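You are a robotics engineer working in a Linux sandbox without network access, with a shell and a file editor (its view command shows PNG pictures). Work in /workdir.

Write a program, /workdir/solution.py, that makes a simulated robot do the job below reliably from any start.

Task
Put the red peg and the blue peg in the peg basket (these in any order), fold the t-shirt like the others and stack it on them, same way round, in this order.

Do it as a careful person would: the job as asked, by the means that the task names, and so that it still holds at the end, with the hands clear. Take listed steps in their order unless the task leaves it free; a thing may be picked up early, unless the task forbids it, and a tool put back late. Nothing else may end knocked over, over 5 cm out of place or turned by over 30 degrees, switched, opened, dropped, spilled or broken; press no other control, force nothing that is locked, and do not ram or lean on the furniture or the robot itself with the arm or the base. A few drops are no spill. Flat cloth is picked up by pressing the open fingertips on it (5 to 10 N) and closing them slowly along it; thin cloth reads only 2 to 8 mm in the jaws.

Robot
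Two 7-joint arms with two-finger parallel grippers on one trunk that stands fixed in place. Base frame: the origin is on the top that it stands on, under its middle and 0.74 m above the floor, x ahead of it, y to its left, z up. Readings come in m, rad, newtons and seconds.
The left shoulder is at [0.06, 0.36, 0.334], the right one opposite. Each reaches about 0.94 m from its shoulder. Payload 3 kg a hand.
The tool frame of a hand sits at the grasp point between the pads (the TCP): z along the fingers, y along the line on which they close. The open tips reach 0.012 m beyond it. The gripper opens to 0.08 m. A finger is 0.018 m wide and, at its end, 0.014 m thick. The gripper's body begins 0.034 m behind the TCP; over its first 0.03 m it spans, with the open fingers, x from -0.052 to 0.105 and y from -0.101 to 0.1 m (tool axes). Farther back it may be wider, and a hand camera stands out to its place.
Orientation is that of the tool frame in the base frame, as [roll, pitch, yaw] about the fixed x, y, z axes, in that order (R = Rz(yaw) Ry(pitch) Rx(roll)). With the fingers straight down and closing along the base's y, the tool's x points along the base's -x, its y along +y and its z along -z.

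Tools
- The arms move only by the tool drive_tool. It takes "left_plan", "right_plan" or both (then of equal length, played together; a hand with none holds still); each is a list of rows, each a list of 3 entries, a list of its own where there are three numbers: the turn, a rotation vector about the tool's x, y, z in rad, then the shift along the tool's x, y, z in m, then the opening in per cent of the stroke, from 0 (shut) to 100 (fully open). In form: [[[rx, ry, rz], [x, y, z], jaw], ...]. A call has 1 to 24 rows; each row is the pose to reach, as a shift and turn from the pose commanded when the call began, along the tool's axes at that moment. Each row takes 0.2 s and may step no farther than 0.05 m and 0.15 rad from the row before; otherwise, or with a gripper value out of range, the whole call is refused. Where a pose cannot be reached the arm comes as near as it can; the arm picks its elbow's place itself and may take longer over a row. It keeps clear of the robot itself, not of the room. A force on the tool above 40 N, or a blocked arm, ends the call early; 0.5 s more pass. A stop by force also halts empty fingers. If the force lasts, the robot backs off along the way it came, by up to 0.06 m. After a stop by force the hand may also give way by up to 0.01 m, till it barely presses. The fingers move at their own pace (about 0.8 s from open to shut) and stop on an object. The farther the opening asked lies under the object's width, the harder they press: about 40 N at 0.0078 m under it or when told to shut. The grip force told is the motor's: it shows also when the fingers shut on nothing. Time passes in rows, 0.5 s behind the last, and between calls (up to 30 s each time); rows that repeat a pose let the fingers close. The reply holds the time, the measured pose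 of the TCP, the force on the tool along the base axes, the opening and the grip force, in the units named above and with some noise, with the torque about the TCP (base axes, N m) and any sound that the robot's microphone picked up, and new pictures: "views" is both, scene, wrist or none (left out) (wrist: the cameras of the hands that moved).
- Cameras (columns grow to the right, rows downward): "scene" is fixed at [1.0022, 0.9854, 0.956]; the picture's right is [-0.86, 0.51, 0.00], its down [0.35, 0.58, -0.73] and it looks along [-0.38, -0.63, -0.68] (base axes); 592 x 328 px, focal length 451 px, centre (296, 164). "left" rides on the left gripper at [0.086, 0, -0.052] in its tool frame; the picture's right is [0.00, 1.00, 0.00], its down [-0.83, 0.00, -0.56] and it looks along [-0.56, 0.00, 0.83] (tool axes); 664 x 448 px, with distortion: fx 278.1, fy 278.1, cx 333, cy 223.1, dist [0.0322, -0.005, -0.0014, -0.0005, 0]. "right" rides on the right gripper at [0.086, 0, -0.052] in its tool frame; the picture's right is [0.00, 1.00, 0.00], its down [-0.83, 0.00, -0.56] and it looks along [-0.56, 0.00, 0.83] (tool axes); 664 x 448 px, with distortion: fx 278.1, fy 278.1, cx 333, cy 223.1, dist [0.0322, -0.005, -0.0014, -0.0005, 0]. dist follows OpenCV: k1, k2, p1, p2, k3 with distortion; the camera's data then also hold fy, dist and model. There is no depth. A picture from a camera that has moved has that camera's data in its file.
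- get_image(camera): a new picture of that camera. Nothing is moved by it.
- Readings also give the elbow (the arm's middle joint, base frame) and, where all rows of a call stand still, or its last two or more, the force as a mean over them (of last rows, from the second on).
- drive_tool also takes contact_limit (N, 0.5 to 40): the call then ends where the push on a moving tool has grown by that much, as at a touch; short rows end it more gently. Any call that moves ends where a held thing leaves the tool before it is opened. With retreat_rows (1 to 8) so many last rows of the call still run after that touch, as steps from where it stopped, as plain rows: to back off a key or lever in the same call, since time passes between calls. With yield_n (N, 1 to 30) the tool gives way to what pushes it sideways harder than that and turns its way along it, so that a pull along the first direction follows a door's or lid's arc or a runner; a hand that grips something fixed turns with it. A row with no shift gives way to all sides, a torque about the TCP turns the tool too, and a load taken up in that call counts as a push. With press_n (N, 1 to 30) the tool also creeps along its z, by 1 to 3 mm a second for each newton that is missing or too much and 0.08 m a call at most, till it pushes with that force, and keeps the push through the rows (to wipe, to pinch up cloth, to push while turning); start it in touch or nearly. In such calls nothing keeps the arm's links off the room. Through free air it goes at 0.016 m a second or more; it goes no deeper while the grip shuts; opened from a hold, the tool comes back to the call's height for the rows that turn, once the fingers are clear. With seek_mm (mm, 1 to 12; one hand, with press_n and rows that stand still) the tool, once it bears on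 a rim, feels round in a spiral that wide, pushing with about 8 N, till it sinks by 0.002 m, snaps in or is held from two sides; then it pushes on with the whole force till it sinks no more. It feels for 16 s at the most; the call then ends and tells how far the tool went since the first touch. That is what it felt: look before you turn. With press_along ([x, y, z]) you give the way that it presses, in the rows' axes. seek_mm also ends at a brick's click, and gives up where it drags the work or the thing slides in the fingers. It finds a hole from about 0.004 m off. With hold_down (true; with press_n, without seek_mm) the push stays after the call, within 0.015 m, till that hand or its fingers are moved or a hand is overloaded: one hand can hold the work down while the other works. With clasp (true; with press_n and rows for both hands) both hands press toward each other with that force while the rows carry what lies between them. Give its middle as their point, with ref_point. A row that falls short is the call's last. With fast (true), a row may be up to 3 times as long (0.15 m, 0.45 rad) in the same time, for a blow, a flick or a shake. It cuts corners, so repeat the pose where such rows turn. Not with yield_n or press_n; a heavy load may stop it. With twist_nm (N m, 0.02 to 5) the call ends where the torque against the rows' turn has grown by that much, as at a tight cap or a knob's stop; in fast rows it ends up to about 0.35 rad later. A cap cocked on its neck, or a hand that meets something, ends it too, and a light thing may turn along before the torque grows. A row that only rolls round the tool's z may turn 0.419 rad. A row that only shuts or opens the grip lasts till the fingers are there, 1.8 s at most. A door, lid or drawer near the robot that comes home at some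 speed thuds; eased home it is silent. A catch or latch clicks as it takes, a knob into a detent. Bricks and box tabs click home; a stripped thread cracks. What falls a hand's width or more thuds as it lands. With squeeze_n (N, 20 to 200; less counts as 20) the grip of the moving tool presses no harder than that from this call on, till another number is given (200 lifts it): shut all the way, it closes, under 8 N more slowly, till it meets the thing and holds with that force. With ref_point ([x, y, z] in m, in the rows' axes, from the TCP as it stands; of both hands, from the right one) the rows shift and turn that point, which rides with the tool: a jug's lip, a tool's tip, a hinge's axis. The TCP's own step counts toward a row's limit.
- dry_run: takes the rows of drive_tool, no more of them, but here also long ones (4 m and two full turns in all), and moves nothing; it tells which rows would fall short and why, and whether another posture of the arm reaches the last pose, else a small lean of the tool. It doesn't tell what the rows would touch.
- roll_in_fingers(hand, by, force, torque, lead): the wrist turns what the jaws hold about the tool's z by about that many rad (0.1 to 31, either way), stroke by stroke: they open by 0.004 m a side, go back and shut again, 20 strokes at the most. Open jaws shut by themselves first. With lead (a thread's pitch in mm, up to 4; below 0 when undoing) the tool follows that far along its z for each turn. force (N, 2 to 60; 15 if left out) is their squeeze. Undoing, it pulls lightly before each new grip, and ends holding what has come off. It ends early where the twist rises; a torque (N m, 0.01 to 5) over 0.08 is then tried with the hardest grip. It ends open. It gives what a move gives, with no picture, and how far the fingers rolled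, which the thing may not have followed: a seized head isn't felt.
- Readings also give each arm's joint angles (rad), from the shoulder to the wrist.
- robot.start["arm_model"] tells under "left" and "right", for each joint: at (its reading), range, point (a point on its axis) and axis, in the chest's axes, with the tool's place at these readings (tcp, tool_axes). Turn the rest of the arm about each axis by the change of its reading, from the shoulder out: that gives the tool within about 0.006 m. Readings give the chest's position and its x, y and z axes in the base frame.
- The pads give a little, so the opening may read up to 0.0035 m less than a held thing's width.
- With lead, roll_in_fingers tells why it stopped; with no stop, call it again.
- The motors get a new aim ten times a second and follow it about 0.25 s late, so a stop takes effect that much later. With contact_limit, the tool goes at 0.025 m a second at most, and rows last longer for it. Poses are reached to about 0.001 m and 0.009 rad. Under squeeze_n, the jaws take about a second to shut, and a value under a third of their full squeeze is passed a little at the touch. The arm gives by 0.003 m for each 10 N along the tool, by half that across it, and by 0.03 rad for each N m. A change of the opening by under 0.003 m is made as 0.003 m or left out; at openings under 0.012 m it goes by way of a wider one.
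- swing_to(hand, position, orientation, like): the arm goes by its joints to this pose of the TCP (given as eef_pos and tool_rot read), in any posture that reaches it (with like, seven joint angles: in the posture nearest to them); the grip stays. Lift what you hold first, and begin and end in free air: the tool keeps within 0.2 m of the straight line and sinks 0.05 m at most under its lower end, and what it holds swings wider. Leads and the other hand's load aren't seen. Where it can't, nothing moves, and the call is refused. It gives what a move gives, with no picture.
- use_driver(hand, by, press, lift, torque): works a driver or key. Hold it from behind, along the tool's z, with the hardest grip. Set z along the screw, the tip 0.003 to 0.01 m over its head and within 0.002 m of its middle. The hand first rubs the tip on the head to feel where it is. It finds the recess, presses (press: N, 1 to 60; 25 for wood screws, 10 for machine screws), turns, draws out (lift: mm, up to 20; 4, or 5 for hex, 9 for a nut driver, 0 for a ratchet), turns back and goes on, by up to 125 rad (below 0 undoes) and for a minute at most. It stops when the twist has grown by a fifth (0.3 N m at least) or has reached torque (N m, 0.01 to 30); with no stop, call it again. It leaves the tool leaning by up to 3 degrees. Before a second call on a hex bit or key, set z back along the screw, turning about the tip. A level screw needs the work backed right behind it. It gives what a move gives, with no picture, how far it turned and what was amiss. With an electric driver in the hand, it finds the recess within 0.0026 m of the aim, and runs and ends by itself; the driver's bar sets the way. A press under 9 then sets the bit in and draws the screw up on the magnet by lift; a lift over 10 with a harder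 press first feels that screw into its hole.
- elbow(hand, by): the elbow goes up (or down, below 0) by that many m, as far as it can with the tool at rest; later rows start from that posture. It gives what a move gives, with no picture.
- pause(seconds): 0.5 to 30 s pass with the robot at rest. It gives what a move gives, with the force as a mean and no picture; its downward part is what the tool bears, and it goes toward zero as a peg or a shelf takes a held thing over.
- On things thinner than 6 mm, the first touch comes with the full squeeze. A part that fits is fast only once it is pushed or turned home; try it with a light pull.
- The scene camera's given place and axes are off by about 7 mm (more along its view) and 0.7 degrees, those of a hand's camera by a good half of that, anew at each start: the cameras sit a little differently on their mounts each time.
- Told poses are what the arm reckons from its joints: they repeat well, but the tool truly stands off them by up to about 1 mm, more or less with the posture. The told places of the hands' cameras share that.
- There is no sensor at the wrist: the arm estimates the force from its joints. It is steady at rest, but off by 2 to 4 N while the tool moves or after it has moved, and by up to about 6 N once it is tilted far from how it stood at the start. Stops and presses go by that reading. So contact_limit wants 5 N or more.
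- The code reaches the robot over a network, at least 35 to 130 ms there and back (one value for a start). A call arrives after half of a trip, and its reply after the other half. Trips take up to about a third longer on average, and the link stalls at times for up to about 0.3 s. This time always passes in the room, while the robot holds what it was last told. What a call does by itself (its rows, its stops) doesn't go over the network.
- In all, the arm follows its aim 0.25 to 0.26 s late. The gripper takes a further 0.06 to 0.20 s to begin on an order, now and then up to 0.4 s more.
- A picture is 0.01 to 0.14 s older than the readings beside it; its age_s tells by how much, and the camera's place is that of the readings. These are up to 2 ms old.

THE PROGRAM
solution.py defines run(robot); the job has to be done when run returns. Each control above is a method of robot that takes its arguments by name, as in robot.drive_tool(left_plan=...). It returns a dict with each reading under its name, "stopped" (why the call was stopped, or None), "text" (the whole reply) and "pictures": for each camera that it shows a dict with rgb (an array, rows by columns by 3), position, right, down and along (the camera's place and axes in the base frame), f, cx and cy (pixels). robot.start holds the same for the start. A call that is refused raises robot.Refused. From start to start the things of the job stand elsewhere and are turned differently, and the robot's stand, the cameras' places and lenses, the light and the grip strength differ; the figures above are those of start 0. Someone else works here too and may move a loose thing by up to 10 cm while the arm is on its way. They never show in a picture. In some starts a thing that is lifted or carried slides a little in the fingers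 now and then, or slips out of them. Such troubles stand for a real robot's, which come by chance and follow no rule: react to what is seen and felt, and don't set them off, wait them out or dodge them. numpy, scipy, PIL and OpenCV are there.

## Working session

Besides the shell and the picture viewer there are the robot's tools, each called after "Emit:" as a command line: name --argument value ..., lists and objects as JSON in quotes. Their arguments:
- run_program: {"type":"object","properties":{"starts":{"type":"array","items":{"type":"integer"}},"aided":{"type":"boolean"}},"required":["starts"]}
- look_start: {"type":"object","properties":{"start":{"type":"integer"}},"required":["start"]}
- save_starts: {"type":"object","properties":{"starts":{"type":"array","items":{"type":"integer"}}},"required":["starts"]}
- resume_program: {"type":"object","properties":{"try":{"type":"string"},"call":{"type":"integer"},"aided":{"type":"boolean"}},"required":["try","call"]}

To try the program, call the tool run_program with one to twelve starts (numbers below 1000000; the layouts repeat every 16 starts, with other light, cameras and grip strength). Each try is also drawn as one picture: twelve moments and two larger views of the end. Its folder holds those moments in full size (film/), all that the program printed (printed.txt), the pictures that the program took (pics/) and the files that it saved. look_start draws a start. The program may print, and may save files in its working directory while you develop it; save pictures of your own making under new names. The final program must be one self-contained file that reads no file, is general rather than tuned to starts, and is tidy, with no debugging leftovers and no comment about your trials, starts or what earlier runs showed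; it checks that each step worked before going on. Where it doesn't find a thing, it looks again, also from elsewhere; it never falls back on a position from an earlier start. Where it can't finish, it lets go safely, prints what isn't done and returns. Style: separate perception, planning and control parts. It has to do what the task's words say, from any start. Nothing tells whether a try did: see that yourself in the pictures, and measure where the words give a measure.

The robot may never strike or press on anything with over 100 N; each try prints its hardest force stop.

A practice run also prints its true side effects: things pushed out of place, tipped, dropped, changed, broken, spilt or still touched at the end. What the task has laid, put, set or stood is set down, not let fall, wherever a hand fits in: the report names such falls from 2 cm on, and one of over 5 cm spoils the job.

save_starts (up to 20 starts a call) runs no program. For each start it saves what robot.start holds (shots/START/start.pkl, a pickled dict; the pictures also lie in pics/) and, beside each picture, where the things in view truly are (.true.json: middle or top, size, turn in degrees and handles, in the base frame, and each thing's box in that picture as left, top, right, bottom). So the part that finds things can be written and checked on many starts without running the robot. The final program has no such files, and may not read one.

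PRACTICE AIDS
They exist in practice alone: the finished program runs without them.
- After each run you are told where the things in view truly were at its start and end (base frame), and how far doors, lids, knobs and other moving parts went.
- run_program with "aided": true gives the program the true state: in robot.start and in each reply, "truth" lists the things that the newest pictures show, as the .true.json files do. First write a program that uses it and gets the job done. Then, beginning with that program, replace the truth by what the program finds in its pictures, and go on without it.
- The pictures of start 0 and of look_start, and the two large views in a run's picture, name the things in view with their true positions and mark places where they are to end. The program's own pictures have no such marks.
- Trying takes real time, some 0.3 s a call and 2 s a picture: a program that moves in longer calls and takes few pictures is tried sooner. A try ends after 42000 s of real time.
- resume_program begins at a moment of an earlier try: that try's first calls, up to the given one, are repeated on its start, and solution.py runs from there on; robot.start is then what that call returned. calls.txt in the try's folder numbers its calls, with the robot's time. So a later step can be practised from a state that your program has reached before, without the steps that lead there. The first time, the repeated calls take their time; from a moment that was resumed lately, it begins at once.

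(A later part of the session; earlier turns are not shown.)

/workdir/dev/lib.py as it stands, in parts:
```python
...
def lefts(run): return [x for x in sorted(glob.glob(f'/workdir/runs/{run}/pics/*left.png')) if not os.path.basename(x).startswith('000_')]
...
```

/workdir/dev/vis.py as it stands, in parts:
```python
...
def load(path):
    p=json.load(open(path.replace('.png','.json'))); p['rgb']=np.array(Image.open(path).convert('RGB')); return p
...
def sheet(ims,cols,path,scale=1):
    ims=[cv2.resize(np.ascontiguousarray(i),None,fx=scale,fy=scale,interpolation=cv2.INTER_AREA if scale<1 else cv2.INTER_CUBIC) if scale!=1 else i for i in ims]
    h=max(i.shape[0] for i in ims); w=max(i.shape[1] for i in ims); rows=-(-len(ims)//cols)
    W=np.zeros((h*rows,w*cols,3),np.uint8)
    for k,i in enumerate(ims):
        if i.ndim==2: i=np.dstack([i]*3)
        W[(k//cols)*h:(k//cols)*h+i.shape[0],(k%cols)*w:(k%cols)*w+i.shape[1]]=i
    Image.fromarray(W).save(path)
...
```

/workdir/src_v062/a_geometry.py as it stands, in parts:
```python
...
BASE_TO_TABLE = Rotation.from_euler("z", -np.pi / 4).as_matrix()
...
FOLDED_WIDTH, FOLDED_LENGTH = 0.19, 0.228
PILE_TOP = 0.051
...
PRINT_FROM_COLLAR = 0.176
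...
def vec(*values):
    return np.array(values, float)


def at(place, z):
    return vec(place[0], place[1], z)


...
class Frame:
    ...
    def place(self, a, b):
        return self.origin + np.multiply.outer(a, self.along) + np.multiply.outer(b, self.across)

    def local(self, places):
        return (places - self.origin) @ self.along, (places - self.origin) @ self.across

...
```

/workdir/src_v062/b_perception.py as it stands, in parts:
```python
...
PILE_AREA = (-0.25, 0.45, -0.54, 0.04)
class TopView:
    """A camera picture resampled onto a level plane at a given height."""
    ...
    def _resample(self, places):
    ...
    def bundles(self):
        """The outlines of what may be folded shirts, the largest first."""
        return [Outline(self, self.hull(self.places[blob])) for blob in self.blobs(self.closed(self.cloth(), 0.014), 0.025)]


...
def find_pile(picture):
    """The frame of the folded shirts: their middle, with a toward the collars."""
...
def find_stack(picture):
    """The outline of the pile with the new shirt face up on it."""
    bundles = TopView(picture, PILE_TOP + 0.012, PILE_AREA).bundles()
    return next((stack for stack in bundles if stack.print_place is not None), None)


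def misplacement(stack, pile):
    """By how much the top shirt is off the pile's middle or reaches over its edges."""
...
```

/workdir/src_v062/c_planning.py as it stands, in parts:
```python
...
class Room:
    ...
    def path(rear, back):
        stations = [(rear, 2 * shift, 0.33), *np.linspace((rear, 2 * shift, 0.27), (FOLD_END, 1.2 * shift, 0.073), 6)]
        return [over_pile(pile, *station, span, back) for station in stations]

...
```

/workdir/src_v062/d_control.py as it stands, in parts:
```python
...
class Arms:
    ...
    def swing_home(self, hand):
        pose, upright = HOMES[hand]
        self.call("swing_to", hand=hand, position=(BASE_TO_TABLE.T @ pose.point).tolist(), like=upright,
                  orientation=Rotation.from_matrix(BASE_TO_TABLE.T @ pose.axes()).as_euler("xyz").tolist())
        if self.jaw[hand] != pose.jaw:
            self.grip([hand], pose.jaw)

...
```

```bash
cd /workdir; ls runs/062_start1600; ls runs/062_start1600/pics | tail -20; ls runs/062_start1600/film; tail -30 runs/062_start1600/calls.txt | cut -c1-150; cat runs/062_start1600/printed.txt; cat dev/fin.py
```

```text
calls.txt
film
film.png
pics
printed.txt
solution.py
405_left.json
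405_left.png
413_left.json
413_left.png
425_left.json
425_left.png
426_scene.json
426_scene.png
434_scene.json
434_scene.png
440_left.json
440_left.png
449_left.json
449_left.png
451_left.json
451_left.png
470_left.json
470_left.png
473_left.json
473_left.png
00_0s.png
01_41s.png
02_77s.png
03_119s.png
04_175s.png
05_252s.png
06_332s.png
07_458s.png
08_632s.png
09_743s.png
10_842s.png
11_950s.png
393 884.0 s drive_tool
394 885.0 s drive_tool
395 886.4 s drive_tool
396 890.9 s swing_to
397 894.0 s drive_tool
398 894.0 s get_image
399 897.4 s drive_tool
400 897.4 s get_image
401 903.6 s drive_tool
402 904.7 s drive_tool
403 905.5 s drive_tool
404 906.3 s drive_tool
405 907.0 s drive_tool
406 908.2 s drive_tool
407 909.4 s drive_tool
408 911.1 s elbow
409 912.2 s elbow
410 915.5 s drive_tool
411 918.9 s drive_tool
412 920.3 s drive_tool
413 925.6 s drive_tool
414 932.0 s drive_tool
415 933.1 s drive_tool
416 938.2 s drive_tool
417 940.7 s drive_tool
418 940.8 s get_image
419 944.3 s drive_tool
420 947.0 s drive_tool
421 947.1 s get_image
422 950.1 s drive_tool
setback: the right hand holds nothing
setback: the bundle is not of the others' size
# strip, bundle, askew, stack and the last left picture of runs
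exec(open('/workdir/dev/lib.py').read())
out=[]
for r in sys.argv[1:]:
  d=glob.glob('/workdir/runs/%s*'%r)[0]; r=os.path.basename(d)
  m,room=runroom(r); L=open(d+'/log.txt').read()
  last=None; items=[]
  for n,tag in re.findall(r'# (\d+) (flat|edges|bundle|stacked)',L):
    if tag=='edges': last=n; continue
    if tag=='bundle' and last: items.append((last,'strip'))
    if tag=='stacked' and items and items[-1][1]=='stacked': tag='side'
    items.append((n,tag))
  for n,tag in items:
    try: p=remounted(runpic(r,int(n)),m)
    except ValueError: continue
    if tag=='side':
        out.append(np.array(Image.fromarray(p['rgb']).crop((140,88,500,448)).resize((320,320)))); continue
    if tag=='stacked':
        o=room.pile.origin; c=Canvas(p,box=(o[0]-0.16,o[0]+0.16,o[1]-0.16,o[1]+0.16),res=0.001,z=0.066); c.line(room.pile.corners(0.228,0.19),closed=True)
    elif tag=='flat': c=Canvas(p,box=(0.18,0.724,-0.49,0.054),res=0.0017,z=0.004)
    elif tag=='strip': c=Canvas(p,box=(0.137,0.649,-0.47,0.042),res=0.0016,z=0.004)
    else:
        sh=find_shirt(p,room.pile,room.basket); o=sh.centre; c=Canvas(p,box=(o[0]-0.16,o[0]+0.16,o[1]-0.16,o[1]+0.16),res=0.001,z=0.012)
    c.text(f'{r[:3]}/{r[9:]}@{n}'); out.append(cv2.resize(c.im,(320,320)))
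sheet(out,int(os.environ.get('COLS',5)),'/workdir/view/a.png'); print(len(out))
```

```bash
cd /workdir; cat > dev/endpics.py <<'EOF'
# pile-aligned top views of the finished stack, for runs of the final build (no log)
exec(open('/workdir/dev/lib.py').read())
out=[]
for r in sys.argv[1:]:
    d=glob.glob('/workdir/runs/%s*'%r)[0]; r=os.path.basename(d)
    fs=lefts(r)
    # the stack picture: last picture whose eye is near the pile; the pile picture: last one before with a pile seen from near
    pics=[(f,load(f)) for f in fs[-8:]]
    eyes=[(BASE_TO_TABLE@p['position']) for f,p in pics]
    near=[i for i,e in enumerate(eyes) if e[0]<0.3]
    si=near[-1]; pi=[i for i in near[:-1] if find_pile(pics[i][1]) is not None][-1]
    p=find_pile(pics[pi][1]); st=find_stack(pics[si][1])
    a,b=p.local(st.border)
    pr=vec(*p.local(st.print_place))-vec(FOLDED_LENGTH/2-PRINT_FROM_COLLAR,0)
    pb=TopView(pics[pi][1],PILE_TOP-0.004,PILE_AREA).bundles(); pb=[x for x in pb if x.print_place is not None][0]
    pa,pbb=p.local(pb.border)
    print(r,os.path.basename(pics[pi][0]),os.path.basename(pics[si][0]),'pile a %.3f %.3f b %.3f %.3f'%(pa.min(),pa.max(),pbb.min(),pbb.max()),'| stack a %.3f %.3f b %.3f %.3f'%(a.min(),a.max(),b.min(),b.max()),'print off',pr.round(3),'mis %.3f'%misplacement(st,p))
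    v=TopView(pics[si][1],0.063,(0,0.01,0,0.01))
    R=0.0007
    A,B=np.meshgrid(np.arange(0.16,-0.16,-R),np.arange(-0.15,0.15,R),indexing='ij')
    im=v._resample(p.place(A,B))[0].astype(np.uint8).copy()
    px=lambda a,b:(int((b+0.15)/R),int((0.16-a)/R))
    cv2.rectangle(im,px(0.114,-0.095),px(-0.114,0.095),(0,255,255),1)
    cv2.putText(im,r[4:],(3,16),0,0.55,(255,255,255),1)
    out.append(im)
sheet(out,int(os.environ.get('COLS',3)),'/workdir/view/%s.png'%os.environ.get('OUT','a'))
EOF
OUT=a python3 dev/endpics.py 062_start1600 062_start1601 062_start1603 062_start1604 062_start1605 062_start1606; OUT=b python3 dev/endpics.py 062_start1607 062_start1609 062_start1610 062_start1611 062_start1613 062_start1615
```

```text
062_start1600 449_left.png 470_left.png pile a -0.114 0.114 b -0.100 0.106 | stack a -0.125 0.124 b -0.106 0.102 print off [ 0.001 -0.006] mis 0.011
062_start1601 318_left.png 342_left.png pile a -0.115 0.115 b -0.098 0.109 | stack a -0.120 0.123 b -0.098 0.107 print off [0.004 0.007] mis 0.012
062_start1603 187_left.png 216_left.png pile a -0.112 0.112 b -0.099 0.106 | stack a -0.124 0.110 b -0.105 0.107 print off [0.008 0.017] mis 0.017
062_start1604 181_left.png 208_left.png pile a -0.113 0.113 b -0.099 0.107 | stack a -0.121 0.123 b -0.111 0.103 print off [ 0.006 -0.003] mis 0.016
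062_start1605 420_left.png 440_left.png pile a -0.115 0.115 b -0.095 0.108 | stack a -0.120 0.120 b -0.103 0.102 print off [ 0.012 -0.001] mis 0.012
062_start1606 332_left.png 356_left.png pile a -0.112 0.112 b -0.094 0.105 | stack a -0.118 0.117 b -0.100 0.113 print off [0.003 0.015] mis 0.018
062_start1607 171_left.png 197_left.png pile a -0.114 0.114 b -0.100 0.108 | stack a -0.121 0.130 b -0.110 0.108 print off [0.015 0.011] mis 0.016
062_start1609 197_left.png 222_left.png pile a -0.116 0.116 b -0.101 0.107 | stack a -0.118 0.123 b -0.106 0.102 print off [ 0.02  -0.007] mis 0.020
062_start1610 170_left.png 194_left.png pile a -0.119 0.119 b -0.094 0.114 | stack a -0.127 0.119 b -0.104 0.114 print off [0.011 0.003] mis 0.019
062_start1611 235_left.png 258_left.png pile a -0.115 0.115 b -0.100 0.107 | stack a -0.126 0.114 b -0.110 0.102 print off [ 0.003 -0.003] mis 0.015
062_start1613 385_left.png 408_left.png pile a -0.114 0.114 b -0.099 0.107 | stack a -0.116 0.119 b -0.104 0.102 print off [0.007 0.009] mis 0.009
062_start1615 195_left.png 219_left.png pile a -0.115 0.115 b -0.095 0.110 | stack a -0.123 0.117 b -0.094 0.114 print off [0.017 0.007] mis 0.019
```

View /workdir/view/a.png

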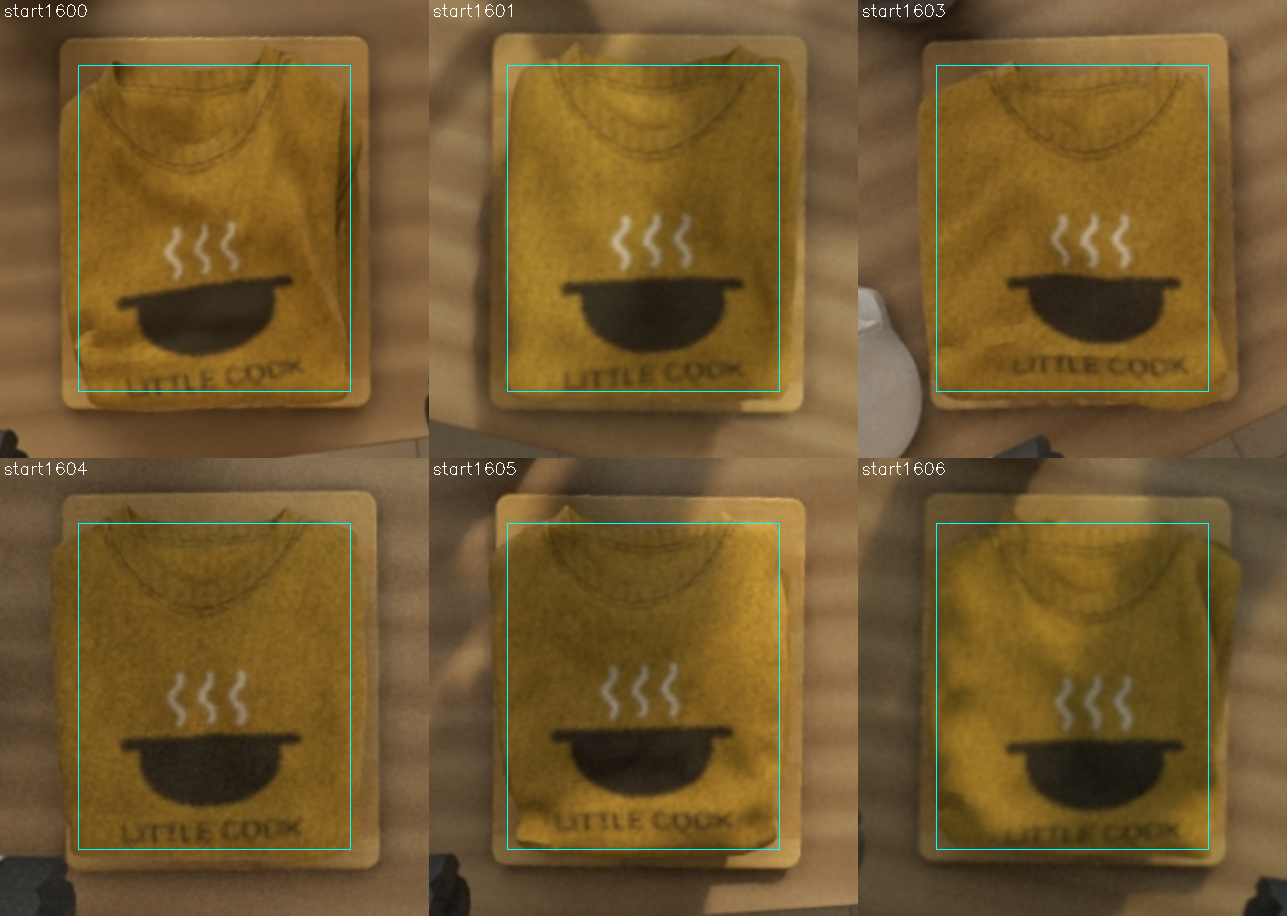

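View /workdir/view/b.png

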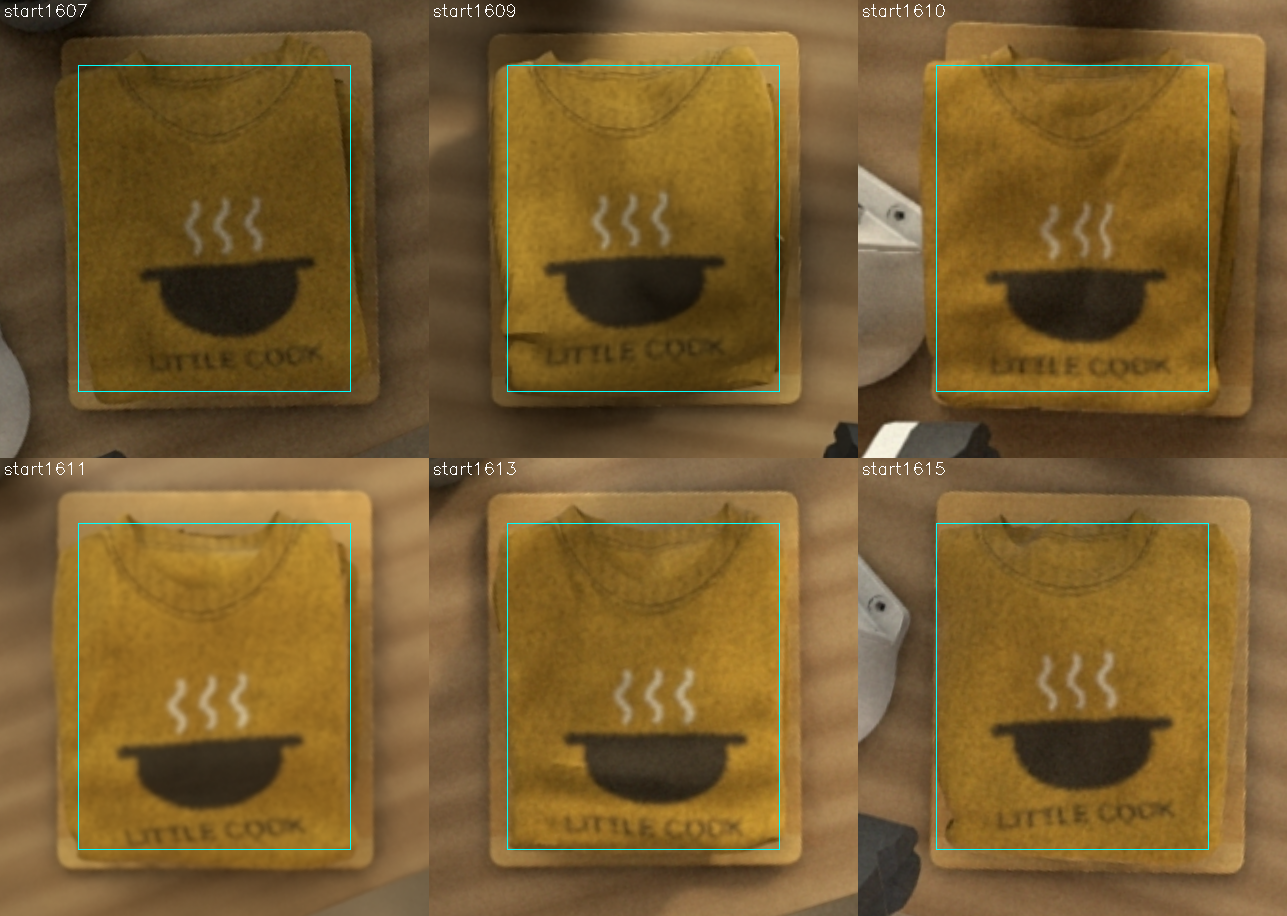

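```bash
cd /workdir; cat > /tmp/h4.py <<'EOF'
exec(open('/workdir/dev/lib.py').read())
out=[]
for s in (1600,1601,1603,1604,1605,1606,1607,1609,1610,1611,1613,1615):
    r=f'062_start{s}'
    f=sorted(glob.glob(f'/workdir/runs/{r}/film/*.png'))[-1]
    im=Image.open(f).convert('RGB'); print(s,im.size)
    out.append(np.array(im))
sheet(out,3,'/workdir/view/c.png')
EOF
python3 /tmp/h4.py; python3 -c "
from PIL import Image
print(Image.open('/workdir/view/c.png').size, Image.open('/workdir/runs/062_start1606/film.png').size)"
```

```text
1600 (640, 400)
1601 (640, 400)
1603 (640, 400)
1604 (640, 400)
1605 (640, 400)
1606 (640, 400)
1607 (640, 400)
1609 (640, 400)
1610 (640, 400)
1611 (640, 400)
1613 (640, 400)
1615 (640, 400)
(1920, 1600) (1280, 1000)
```

View /workdir/runs/062_start1606/film.png

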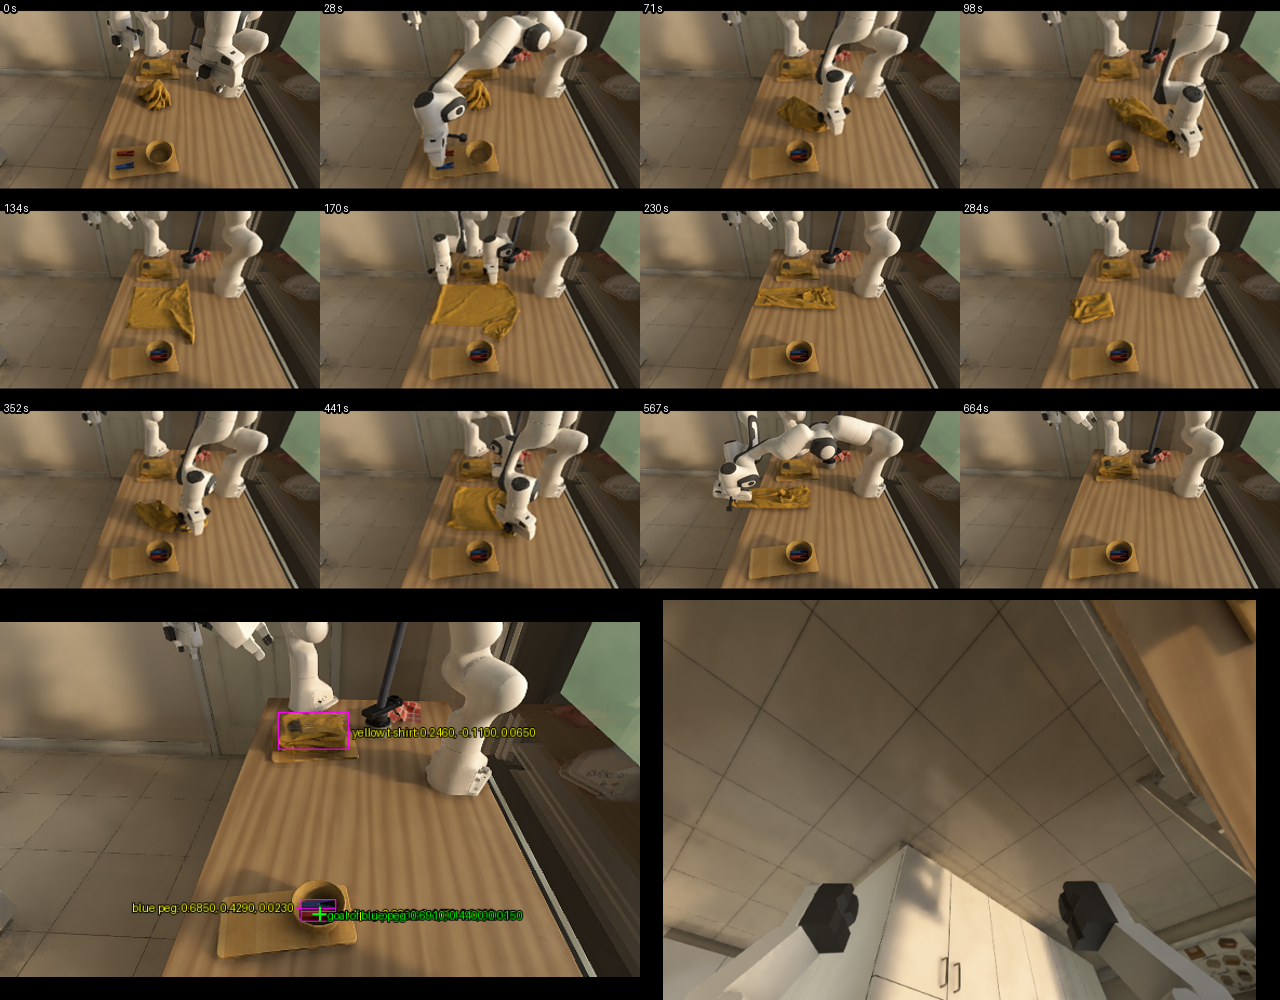

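View /workdir/runs/062_start1600/film.png

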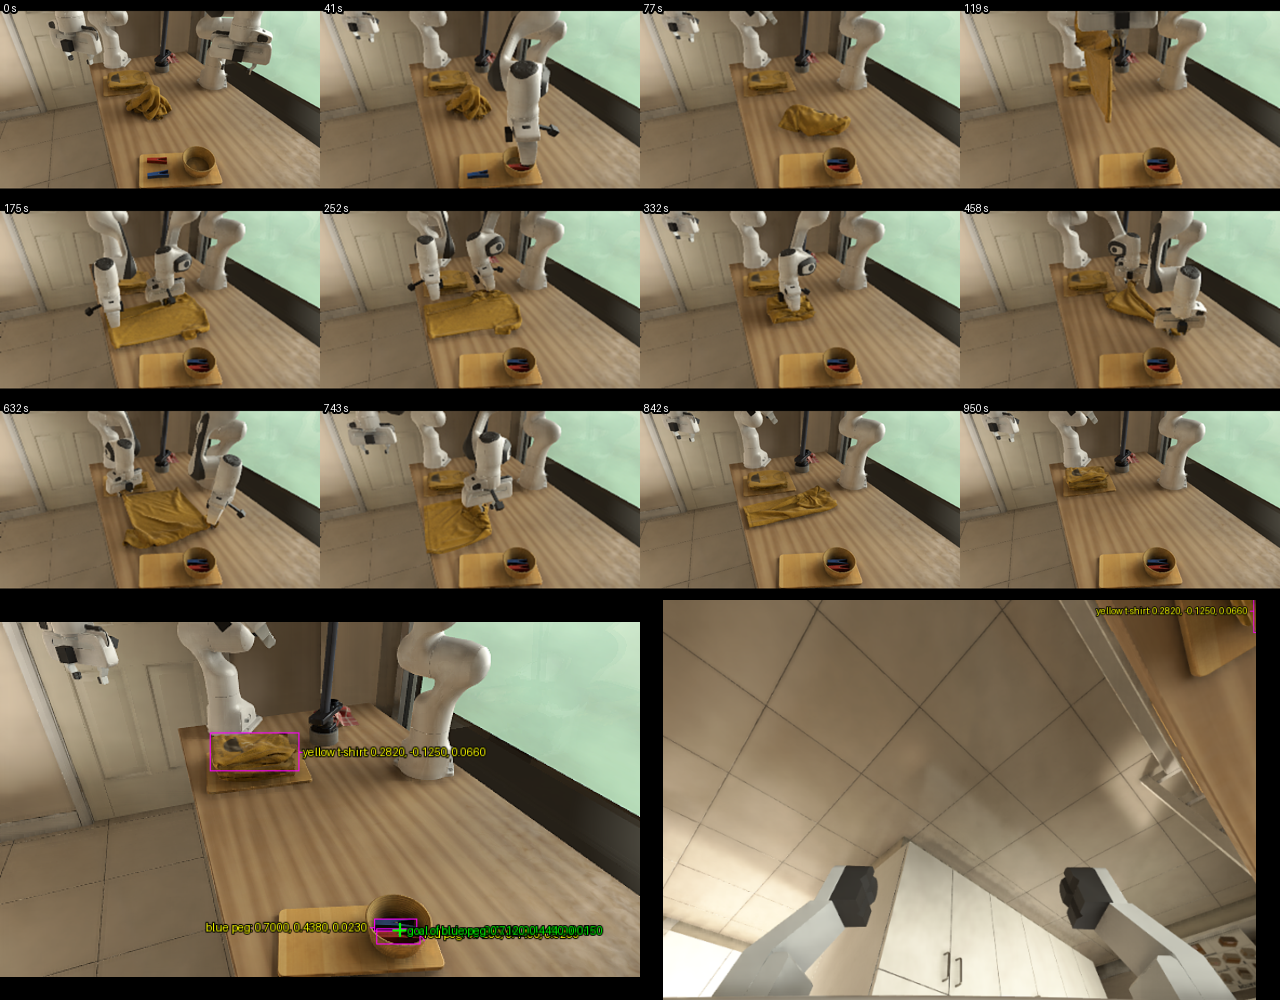

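```bash
cd /workdir; cat > /tmp/h5.py <<'EOF'
exec(open('/workdir/dev/lib.py').read())
out=[]
def proj(pic,P):
    d=BASE_TO_TABLE.T@P-pic['position']; x,y,z=(d@pic[k] for k in('right','down','along'))
    return pic['cx']+pic['f']*x/z, pic['cy']+pic['f']*y/z
for s in (1600,1601,1603,1604,1605,1606,1607,1609,1610,1611,1613,1615):
    r=f'062_start{s}'
    fs=lefts(r)
    pics=[load(f) for f in fs[-8:]]
    near=[p for p in pics if (BASE_TO_TABLE@p['position'])[0]<0.3]
    p=[find_pile(x) for x in near[:-1] if find_pile(x) is not None][-1]
    sc=load(sorted(glob.glob(f'/workdir/runs/{r}/pics/*scene.png'))[-1])
    f=sorted(glob.glob(f'/workdir/runs/{r}/film/*.png'))[-1]
    im=Image.open(f).convert('RGB')
    k=640/sc['rgb'].shape[1]; off=(400-sc['rgb'].shape[0]*k)/2
    x,y=proj(sc,at(p.origin,0.05)); x*=k; y=y*k+off
    c=np.array(im.crop((int(x-64),int(y-40),int(x+64),int(y+40))).resize((426,266),Image.LANCZOS)).astype(float)
    c=np.clip(c*1.5,0,255).astype(np.uint8).copy()
    cv2.putText(c,str(s),(3,16),0,0.55,(255,255,255),1)
    out.append(c)
sheet(out,3,'/workdir/view/c.png')
EOF
python3 /tmp/h5.py
```

```text
(no output)
```

View /workdir/view/c.png

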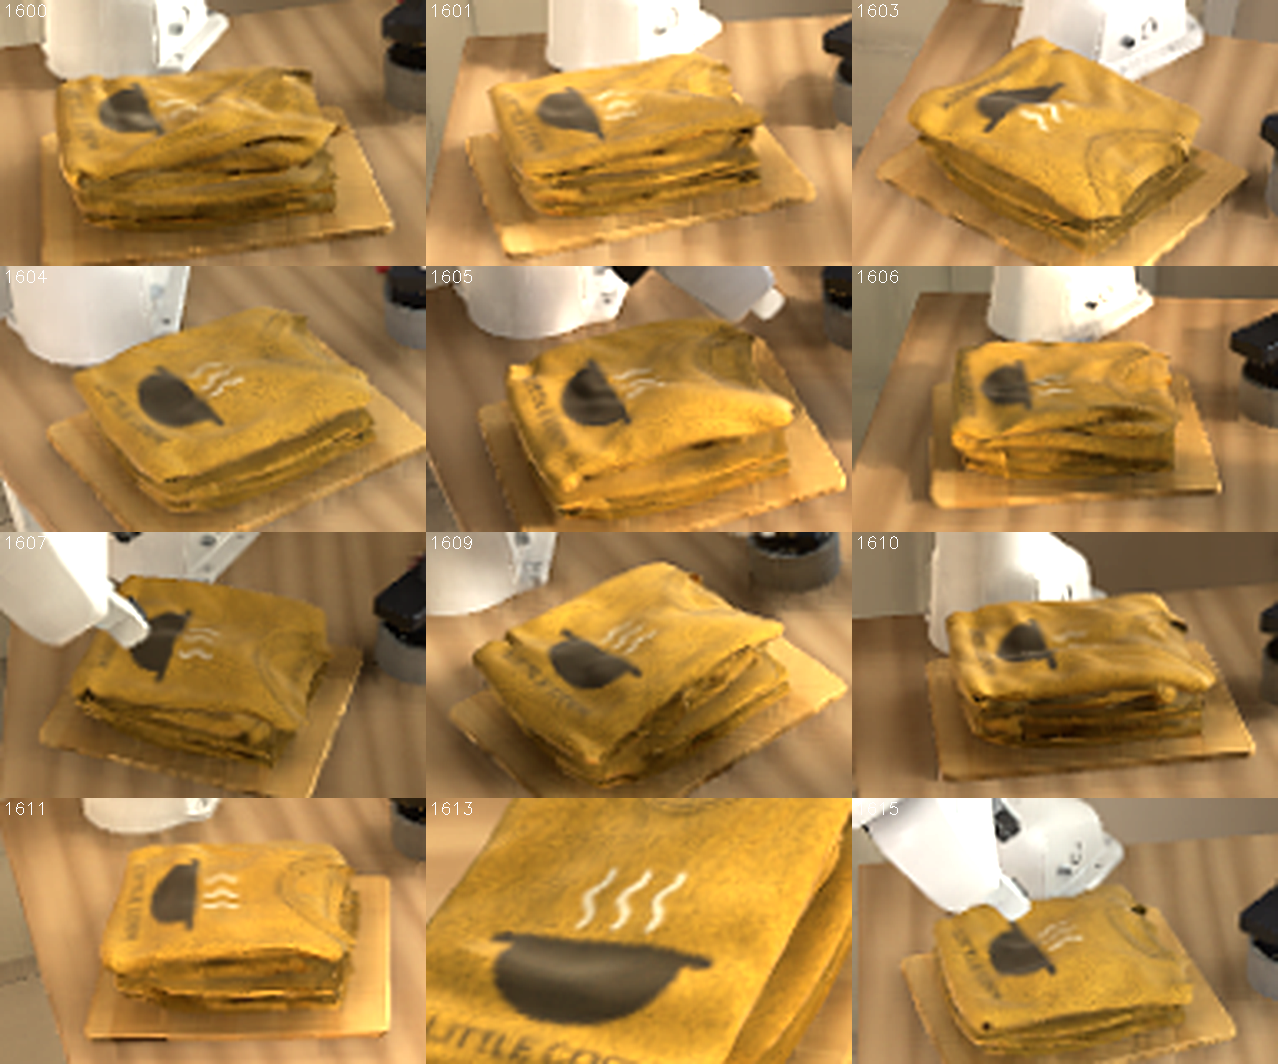

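Emit:
run_program --starts '[52002,52008,52012,52014,640000,640005,640006,640013,640002,640008,640012,640014]'

```text
start 52002: the program ran to its end; ended at 524 s after 252 calls; force stops 0; side effects: none; picture: runs/063_start52002/film.png
truly, at the start (base frame, m): red peg middle [0.81, 0.317, 0.018], turned 45.0 degrees; peg basket top [0.721, 0.433, 0.015], turned -130.0 degrees; blue peg middle [0.849, 0.363, 0.018], turned 54.0 degrees; yellow t-shirt middle [0.473, 0.121, 0.035], its own corners (two of the hem, then the upper outer ends) [[0.419, 0.181, 0.002], [0.486, 0.141, 0.001], [0.415, 0.04, 0.001], [0.482, 0.215, 0.003]], the middle of its top edge [0.5, 0.019, 0.002], 17% lying open; peg basket middle [0.721, 0.433, 0.033], turned -130.0 degrees; peg board middle [0.773, 0.389, 0.005], turned 50.0 degrees; folded yellow t-shirt middle [0.243, -0.107, 0.041], turned 43.0 degrees
truly, at the end (base frame, m): red peg middle [0.729, 0.442, 0.023], turned 45.0 degrees; peg basket top [0.72, 0.435, 0.015], turned -131.0 degrees; blue peg middle [0.713, 0.427, 0.023], turned 45.0 degrees; yellow t-shirt middle [0.241, -0.113, 0.067], its own corners (two of the hem, then the upper outer ends) [[0.128, -0.067, 0.058], [0.197, -0.011, 0.058], [0.196, -0.068, 0.071], [0.235, -0.107, 0.068]], the middle of its top edge [0.154, -0.033, 0.053], 27% lying open

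start 52008: the program ran to its end; ended at 361 s after 178 calls; force stops 0; side effects: none; picture: runs/063_start52008/film.png
truly, at the start (base frame, m): red peg middle [0.795, 0.317, 0.018], turned 64.0 degrees; peg basket top [0.674, 0.398, 0.015], turned -112.0 degrees; blue peg middle [0.818, 0.373, 0.018], turned 73.0 degrees; yellow t-shirt middle [0.473, 0.121, 0.035], its own corners (two of the hem, then the upper outer ends) [[0.419, 0.181, 0.002], [0.486, 0.141, 0.001], [0.415, 0.04, 0.001], [0.482, 0.216, 0.003]], the middle of its top edge [0.5, 0.019, 0.002], 17% lying open; folded yellow t-shirt middle [0.268, -0.137, 0.041], turned 50.0 degrees; folded yellow t-shirt middle [0.254, -0.134, 0.02], turned 47.0 degrees; shirt board middle [0.262, -0.136, 0.005], turned 48.0 degrees; peg basket middle [0.674, 0.398, 0.033], turned -112.0 degrees
truly, at the end (base frame, m): red peg middle [0.681, 0.41, 0.023], turned 66.0 degrees; peg basket top [0.675, 0.399, 0.015], turned -111.0 degrees; blue peg middle [0.671, 0.388, 0.023], turned 65.0 degrees; yellow t-shirt middle [0.273, -0.137, 0.065], its own corners (two of the hem, then the upper outer ends) [[0.148, -0.083, 0.054], [0.209, -0.034, 0.061], [0.239, -0.121, 0.073], [0.275, -0.119, 0.062]], the middle of its top edge [0.189, -0.061, 0.062], 27% lying open

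start 52012: the program ran to its end; ended at 361 s after 177 calls; force stops 0; side effects: none; picture: runs/063_start52012/film.png
truly, at the start (base frame, m): red peg middle [0.786, 0.327, 0.018], turned 41.0 degrees; peg basket top [0.705, 0.448, 0.015], turned -134.0 degrees; blue peg middle [0.828, 0.37, 0.018], turned 50.0 degrees; yellow t-shirt middle [0.458, 0.105, 0.037], its own corners (two of the hem, then the upper outer ends) [[0.419, 0.048, 0.002], [0.429, 0.1, 0.002], [0.529, 0.189, 0.001], [0.493, 0.05, 0.005]], the middle of its top edge [0.487, 0.124, 0.058], 17% lying open; peg basket middle [0.705, 0.448, 0.033], turned -134.0 degrees
truly, at the end (base frame, m): red peg middle [0.712, 0.46, 0.023], turned 43.0 degrees; peg basket top [0.702, 0.453, 0.015], turned -136.0 degrees; blue peg middle [0.695, 0.445, 0.023], turned 40.0 degrees; yellow t-shirt middle [0.251, -0.138, 0.068], its own corners (two of the hem, then the upper outer ends) [[0.14, -0.073, 0.057], [0.191, -0.033, 0.062], [0.301, -0.125, 0.081], [0.269, -0.097, 0.065]], the middle of its top edge [0.176, -0.046, 0.065], 22% lying open

start 52014: the program ran to its end; ended at 948 s after 421 calls; force stops 1, the hardest at 48 N; side effects: none; picture: runs/063_start52014/film.png
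truly, at the start (base frame, m): red peg middle [0.799, 0.308, 0.018], turned 50.0 degrees; peg basket top [0.701, 0.416, 0.015], turned -126.0 degrees; blue peg middle [0.834, 0.357, 0.018], turned 59.0 degrees; yellow t-shirt middle [0.473, 0.121, 0.035], its own corners (two of the hem, then the upper outer ends) [[0.419, 0.181, 0.002], [0.486, 0.141, 0.001], [0.415, 0.04, 0.001], [0.482, 0.216, 0.003]], the middle of its top edge [0.5, 0.019, 0.002], 17% lying open; folded yellow t-shirt middle [0.264, -0.117, 0.041], turned 60.0 degrees; folded yellow t-shirt middle [0.248, -0.119, 0.02], turned 57.0 degrees; shirt board middle [0.258, -0.117, 0.005], turned 59.0 degrees; peg basket middle [0.701, 0.416, 0.033], turned -126.0 degrees
truly, at the end (base frame, m): red peg middle [0.708, 0.426, 0.023], turned 54.0 degrees; peg basket top [0.7, 0.416, 0.015], turned -126.0 degrees; blue peg middle [0.693, 0.407, 0.023], turned 52.0 degrees; yellow t-shirt middle [0.261, -0.115, 0.067], its own corners (two of the hem, then the upper outer ends) [[0.121, -0.114, 0.063], [0.178, -0.048, 0.064], [0.304, -0.051, 0.077], [0.216, -0.131, 0.06]], the middle of its top edge [0.154, -0.063, 0.055], 26% lying open
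setback: the bundle is not of the others' size

start 640000: the program ran to its end; ended at 1421 s after 666 calls; force stops 1, the hardest at 54 N; side effects: none; picture: runs/063_start640000/film.png
truly, at the start (base frame, m): red peg middle [0.747, 0.301, 0.018], turned 23.0 degrees; peg basket top [0.708, 0.442, 0.015], turned -152.0 degrees; blue peg middle [0.8, 0.329, 0.018], turned 32.0 degrees; yellow t-shirt middle [0.446, 0.119, 0.035], its own corners (two of the hem, then the upper outer ends) [[0.5, 0.059, 0.002], [0.434, 0.1, 0.001], [0.504, 0.201, 0.001], [0.438, 0.025, 0.003]], the middle of its top edge [0.419, 0.221, 0.002], 17% lying open; folded yellow t-shirt middle [0.274, -0.114, 0.041], turned 39.0 degrees; folded yellow t-shirt middle [0.27, -0.105, 0.02], turned 36.0 degrees; shirt board middle [0.269, -0.111, 0.005], turned 38.0 degrees
truly, at the end (base frame, m): red peg middle [0.72, 0.448, 0.023], turned 25.0 degrees; peg basket top [0.708, 0.444, 0.015], turned -153.0 degrees; blue peg middle [0.699, 0.438, 0.023], turned 24.0 degrees; yellow t-shirt middle [0.28, -0.121, 0.066], its own corners (two of the hem, then the upper outer ends) [[0.197, -0.048, 0.064], [0.246, -0.017, 0.063], [0.294, -0.046, 0.079], [0.289, -0.104, 0.071]], the middle of its top edge [0.202, -0.031, 0.06], 26% lying open
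setback: the right hand holds nothing
setback: the bundle is not of the others' size
setback: the bundle is not of the others' size
setback: a side is not folded where it should be

start 640005: the program ran to its end; ended at 591 s after 273 calls; force stops 0; side effects: none; picture: runs/063_start640005/film.png
truly, at the start (base frame, m): red peg middle [0.794, 0.296, 0.018], turned 59.0 degrees; peg basket top [0.679, 0.386, 0.015], turned -116.0 degrees; blue peg middle [0.82, 0.35, 0.018], turned 68.0 degrees; yellow t-shirt middle [0.473, 0.121, 0.035], its own corners (two of the hem, then the upper outer ends) [[0.419, 0.181, 0.002], [0.486, 0.141, 0.001], [0.415, 0.04, 0.001], [0.482, 0.215, 0.003]], the middle of its top edge [0.5, 0.019, 0.002], 17% lying open; peg basket middle [0.679, 0.386, 0.033], turned -116.0 degrees; peg board middle [0.74, 0.356, 0.005], turned 64.0 degrees
truly, at the end (base frame, m): red peg middle [0.684, 0.397, 0.023], turned 63.0 degrees; peg basket top [0.678, 0.387, 0.015], turned -117.0 degrees; blue peg middle [0.673, 0.376, 0.023], turned 59.0 degrees; yellow t-shirt middle [0.262, -0.14, 0.067], its own corners (two of the hem, then the upper outer ends) [[0.139, -0.085, 0.059], [0.234, -0.017, 0.061], [0.293, -0.106, 0.079], [0.26, -0.074, 0.066]], the middle of its top edge [0.192, -0.044, 0.053], 26% lying open
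setback: the right hand holds nothing

start 640006: the program ran to its end; ended at 763 s after 342 calls; force stops 1, the hardest at 67 N; side effects: none; picture: runs/063_start640006/film.png
truly, at the start (base frame, m): red peg middle [0.792, 0.333, 0.018], turned 51.0 degrees; peg basket top [0.691, 0.44, 0.015], turned -125.0 degrees; blue peg middle [0.826, 0.383, 0.018], turned 60.0 degrees; yellow t-shirt middle [0.446, 0.119, 0.035], its own corners (two of the hem, then the upper outer ends) [[0.5, 0.059, 0.002], [0.434, 0.1, 0.001], [0.504, 0.201, 0.001], [0.438, 0.025, 0.003]], the middle of its top edge [0.419, 0.221, 0.002], 17% lying open; peg basket middle [0.691, 0.44, 0.033], turned -125.0 degrees; peg board middle [0.747, 0.401, 0.005], turned 55.0 degrees
truly, at the end (base frame, m): red peg middle [0.698, 0.449, 0.023], turned 53.0 degrees; peg basket top [0.691, 0.44, 0.015], turned -125.0 degrees; blue peg middle [0.684, 0.431, 0.023], turned 53.0 degrees; yellow t-shirt middle [0.237, -0.114, 0.065], its own corners (two of the hem, then the upper outer ends) [[0.111, -0.076, 0.059], [0.16, -0.023, 0.06], [0.259, -0.081, 0.06], [0.216, -0.088, 0.056]], the middle of its top edge [0.144, -0.043, 0.062], 26% lying open
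setback: a hand fell short of its goal

start 640013: the program ran to its end; ended at 377 s after 186 calls; force stops 0; side effects: none; picture: runs/063_start640013/film.png
truly, at the start (base frame, m): red peg middle [0.781, 0.283, 0.018], turned 33.0 degrees; peg basket top [0.717, 0.414, 0.015], turned -142.0 degrees; blue peg middle [0.828, 0.32, 0.018], turned 42.0 degrees; yellow t-shirt middle [0.446, 0.119, 0.035], its own corners (two of the hem, then the upper outer ends) [[0.5, 0.059, 0.002], [0.434, 0.1, 0.001], [0.504, 0.201, 0.001], [0.438, 0.025, 0.003]], the middle of its top edge [0.419, 0.221, 0.002], 17% lying open; folded yellow t-shirt middle [0.256, -0.105, 0.041], turned 30.0 degrees; folded yellow t-shirt middle [0.249, -0.098, 0.02], turned 27.0 degrees; shirt board middle [0.251, -0.102, 0.005], turned 28.0 degrees; peg basket middle [0.717, 0.414, 0.033], turned -142.0 degrees
truly, at the end (base frame, m): red peg middle [0.724, 0.422, 0.023], turned 35.0 degrees; peg basket top [0.717, 0.417, 0.015], turned -143.0 degrees; blue peg middle [0.707, 0.409, 0.023], turned 33.0 degrees; yellow t-shirt middle [0.257, -0.106, 0.065], its own corners (two of the hem, then the upper outer ends) [[0.171, -0.015, 0.061], [0.26, 0.021, 0.062], [0.334, -0.088, 0.081], [0.235, -0.09, 0.066]], the middle of its top edge [0.183, -0.01, 0.066], 26% lying open

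start 640002: the program ran to its end; ended at 1664 s after 969 calls; force stops 0; side effects: tee is still touched; picture: runs/063_start640002/film.png
truly, at the start (base frame, m): red peg middle [0.81, 0.317, 0.018], turned 45.0 degrees; peg basket top [0.721, 0.433, 0.015], turned -130.0 degrees; blue peg middle [0.849, 0.363, 0.018], turned 54.0 degrees; yellow t-shirt middle [0.473, 0.121, 0.035], its own corners (two of the hem, then the upper outer ends) [[0.419, 0.181, 0.002], [0.486, 0.141, 0.001], [0.415, 0.04, 0.001], [0.482, 0.216, 0.003]], the middle of its top edge [0.5, 0.019, 0.002], 17% lying open; folded yellow t-shirt middle [0.243, -0.107, 0.041], turned 43.0 degrees
truly, at the end (base frame, m): red peg middle [0.728, 0.441, 0.023], turned 47.0 degrees; peg basket top [0.721, 0.433, 0.015], turned -130.0 degrees; blue peg middle [0.714, 0.423, 0.023], turned 48.0 degrees; yellow t-shirt middle [0.493, -0.409, 0.034], its own corners (two of the hem, then the upper outer ends) [[0.495, -0.403, -0.185], [0.526, -0.345, -0.227], [0.434, -0.429, -0.025], [0.521, -0.438, 0.085]], the middle of its top edge [0.46, -0.425, 0.249], 9% lying open
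ere to be seen
setback: the shirt is nowhere to be seen
setback: the shirt is nowhere to be seen
setback: the shirt is nowhere to be seen
setback: the shirt is nowhere to be seen
setback: the shirt is nowhere to be seen
setback: the shirt is nowhere to be seen
setback: the shirt is nowhere to be seen
setback: the shirt is nowhere to be seen
setback: the shirt is nowhere to be seen
setback: the shirt is nowhere to be seen
setback: the shirt is nowhere to be seen
setback: the shirt is nowhere to be seen
setback: the shirt is nowhere to be seen
setback: the shirt is nowhere to be seen
setback: the shirt is nowhere to be seen
setback: the shirt is nowhere to be seen
setback: the shirt is nowhere to be seen
setback: the shirt could not be spread out
setback: the shirt is nowhere to be seen
setback: the shirt is nowhere to be seen
setback: the shirt is nowhere to be seen
setback: the shirt is nowhere to be seen
setback: the shirt is nowhere to be seen
setback: the shirt is nowhere to be seen
setback: the shirt is nowhere to be seen
setback: the shirt is nowhere to be seen
setback: the shirt is nowhere to be seen
setback: the shirt is nowhere to be seen
setback: the shirt is nowhere to be seen
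setback: the shirt is nowhere to be seen
setback: the shirt is nowhere to be seen
setback: the shirt is nowhere to be seen
setback: the shirt is nowhere to be seen
setback: the shirt is nowhere to be seen
setback: the shirt is nowhere to be seen
setback: the shirt is nowhere to be seen
setback: the shirt is nowhere to be seen
setback: the shirt is nowhere to be seen
setback: the shirt is nowhere to be seen
setback: the shirt is nowhere to be seen
setback: the shirt is nowhere to be seen
setback: the shirt is nowhere to be seen
setback: the shirt is nowhere to be seen
setback: the shirt is nowhere to be seen
setback: the shirt is nowhere to be seen
setback: the shirt is nowhere to be seen
setback: the shirt is nowhere to be seen
setback: the shirt is nowhere to be seen
setback: the shirt is nowhere to be seen
setback: the shirt is nowhere to be seen
setback: the shirt is nowhere to be seen
setback: the shirt is nowhere to be seen
setback: the shirt is nowhere to be seen
setback: the shirt is nowhere to be seen
setback: the shirt is nowhere to be seen
setback: the shirt is nowhere to be seen
setback: the shirt is nowhere to be seen
setback: the shirt is nowhere to be seen
setback: the shirt could not be spread out
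Not done: the t-shirt does not lie neatly folded on the pile.

start 640008: the program ran to its end; ended at 617 s after 278 calls; force stops 0; side effects: none; picture: runs/063_start640008/film.png
truly, at the start (base frame, m): red peg middle [0.795, 0.317, 0.018], turned 64.0 degrees; peg basket top [0.674, 0.398, 0.015], turned -112.0 degrees; blue peg middle [0.818, 0.373, 0.018], turned 73.0 degrees; yellow t-shirt middle [0.473, 0.121, 0.035], its own corners (two of the hem, then the upper outer ends) [[0.419, 0.181, 0.002], [0.486, 0.141, 0.001], [0.415, 0.04, 0.001], [0.482, 0.216, 0.003]], the middle of its top edge [0.5, 0.019, 0.002], 17% lying open; folded yellow t-shirt middle [0.268, -0.137, 0.041], turned 50.0 degrees; folded yellow t-shirt middle [0.254, -0.134, 0.02], turned 47.0 degrees; shirt board middle [0.262, -0.136, 0.005], turned 48.0 degrees; peg basket middle [0.674, 0.398, 0.033], turned -112.0 degrees
truly, at the end (base frame, m): red peg middle [0.678, 0.407, 0.023], turned 66.0 degrees; peg basket top [0.672, 0.398, 0.015], turned -113.0 degrees; blue peg middle [0.668, 0.387, 0.023], turned 66.0 degrees; yellow t-shirt middle [0.276, -0.141, 0.068], its own corners (two of the hem, then the upper outer ends) [[0.173, -0.095, 0.073], [0.221, -0.047, 0.062], [0.28, -0.075, 0.084], [0.21, -0.149, 0.077]], the middle of its top edge [0.197, -0.054, 0.057], 25% lying open

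start 640012: the program ran to its end; ended at 379 s after 179 calls; force stops 0; side effects: none; picture: runs/063_start640012/film.png
truly, at the start (base frame, m): red peg middle [0.786, 0.327, 0.018], turned 41.0 degrees; peg basket top [0.705, 0.448, 0.015], turned -134.0 degrees; blue peg middle [0.828, 0.37, 0.018], turned 50.0 degrees; yellow t-shirt middle [0.458, 0.105, 0.037], its own corners (two of the hem, then the upper outer ends) [[0.419, 0.048, 0.002], [0.429, 0.1, 0.002], [0.529, 0.189, 0.001], [0.493, 0.05, 0.005]], the middle of its top edge [0.487, 0.124, 0.058], 17% lying open; peg basket middle [0.705, 0.448, 0.033], turned -134.0 degrees; peg board middle [0.753, 0.401, 0.005], turned 46.0 degrees; folded yellow t-shirt middle [0.245, -0.128, 0.041], turned 40.0 degrees; folded yellow t-shirt middle [0.239, -0.121, 0.02], turned 37.0 degrees; shirt board middle [0.239, -0.126, 0.005], turned 39.0 degrees
truly, at the end (base frame, m): red peg middle [0.714, 0.457, 0.023], turned 42.0 degrees; peg basket top [0.704, 0.45, 0.015], turned -135.0 degrees; blue peg middle [0.696, 0.442, 0.023], turned 43.0 degrees; yellow t-shirt middle [0.245, -0.132, 0.066], its own corners (two of the hem, then the upper outer ends) [[0.108, -0.082, 0.061], [0.196, -0.022, 0.056], [0.26, -0.053, 0.065], [0.26, -0.106, 0.062]], the middle of its top edge [0.173, -0.043, 0.059], 26% lying open

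start 640014: the program ran to its end; ended at 502 s after 247 calls; force stops 0; side effects: none; picture: runs/063_start640014/film.png
truly, at the start (base frame, m): red peg middle [0.799, 0.308, 0.018], turned 50.0 degrees; peg basket top [0.701, 0.416, 0.015], turned -126.0 degrees; blue peg middle [0.834, 0.357, 0.018], turned 59.0 degrees; yellow t-shirt middle [0.473, 0.121, 0.035], its own corners (two of the hem, then the upper outer ends) [[0.419, 0.181, 0.002], [0.486, 0.141, 0.001], [0.415, 0.04, 0.001], [0.482, 0.216, 0.003]], the middle of its top edge [0.5, 0.019, 0.002], 17% lying open; peg basket middle [0.701, 0.416, 0.033], turned -126.0 degrees
truly, at the end (base frame, m): red peg middle [0.709, 0.427, 0.023], turned 51.0 degrees; peg basket top [0.7, 0.418, 0.015], turned -127.0 degrees; blue peg middle [0.694, 0.409, 0.023], turned 49.0 degrees; yellow t-shirt middle [0.275, -0.128, 0.066], its own corners (two of the hem, then the upper outer ends) [[0.166, -0.076, 0.059], [0.201, -0.045, 0.059], [0.289, -0.123, 0.062], [0.235, -0.108, 0.064]], the middle of its top edge [0.169, -0.067, 0.06], 28% lying open
setback: the right hand holds nothing
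```

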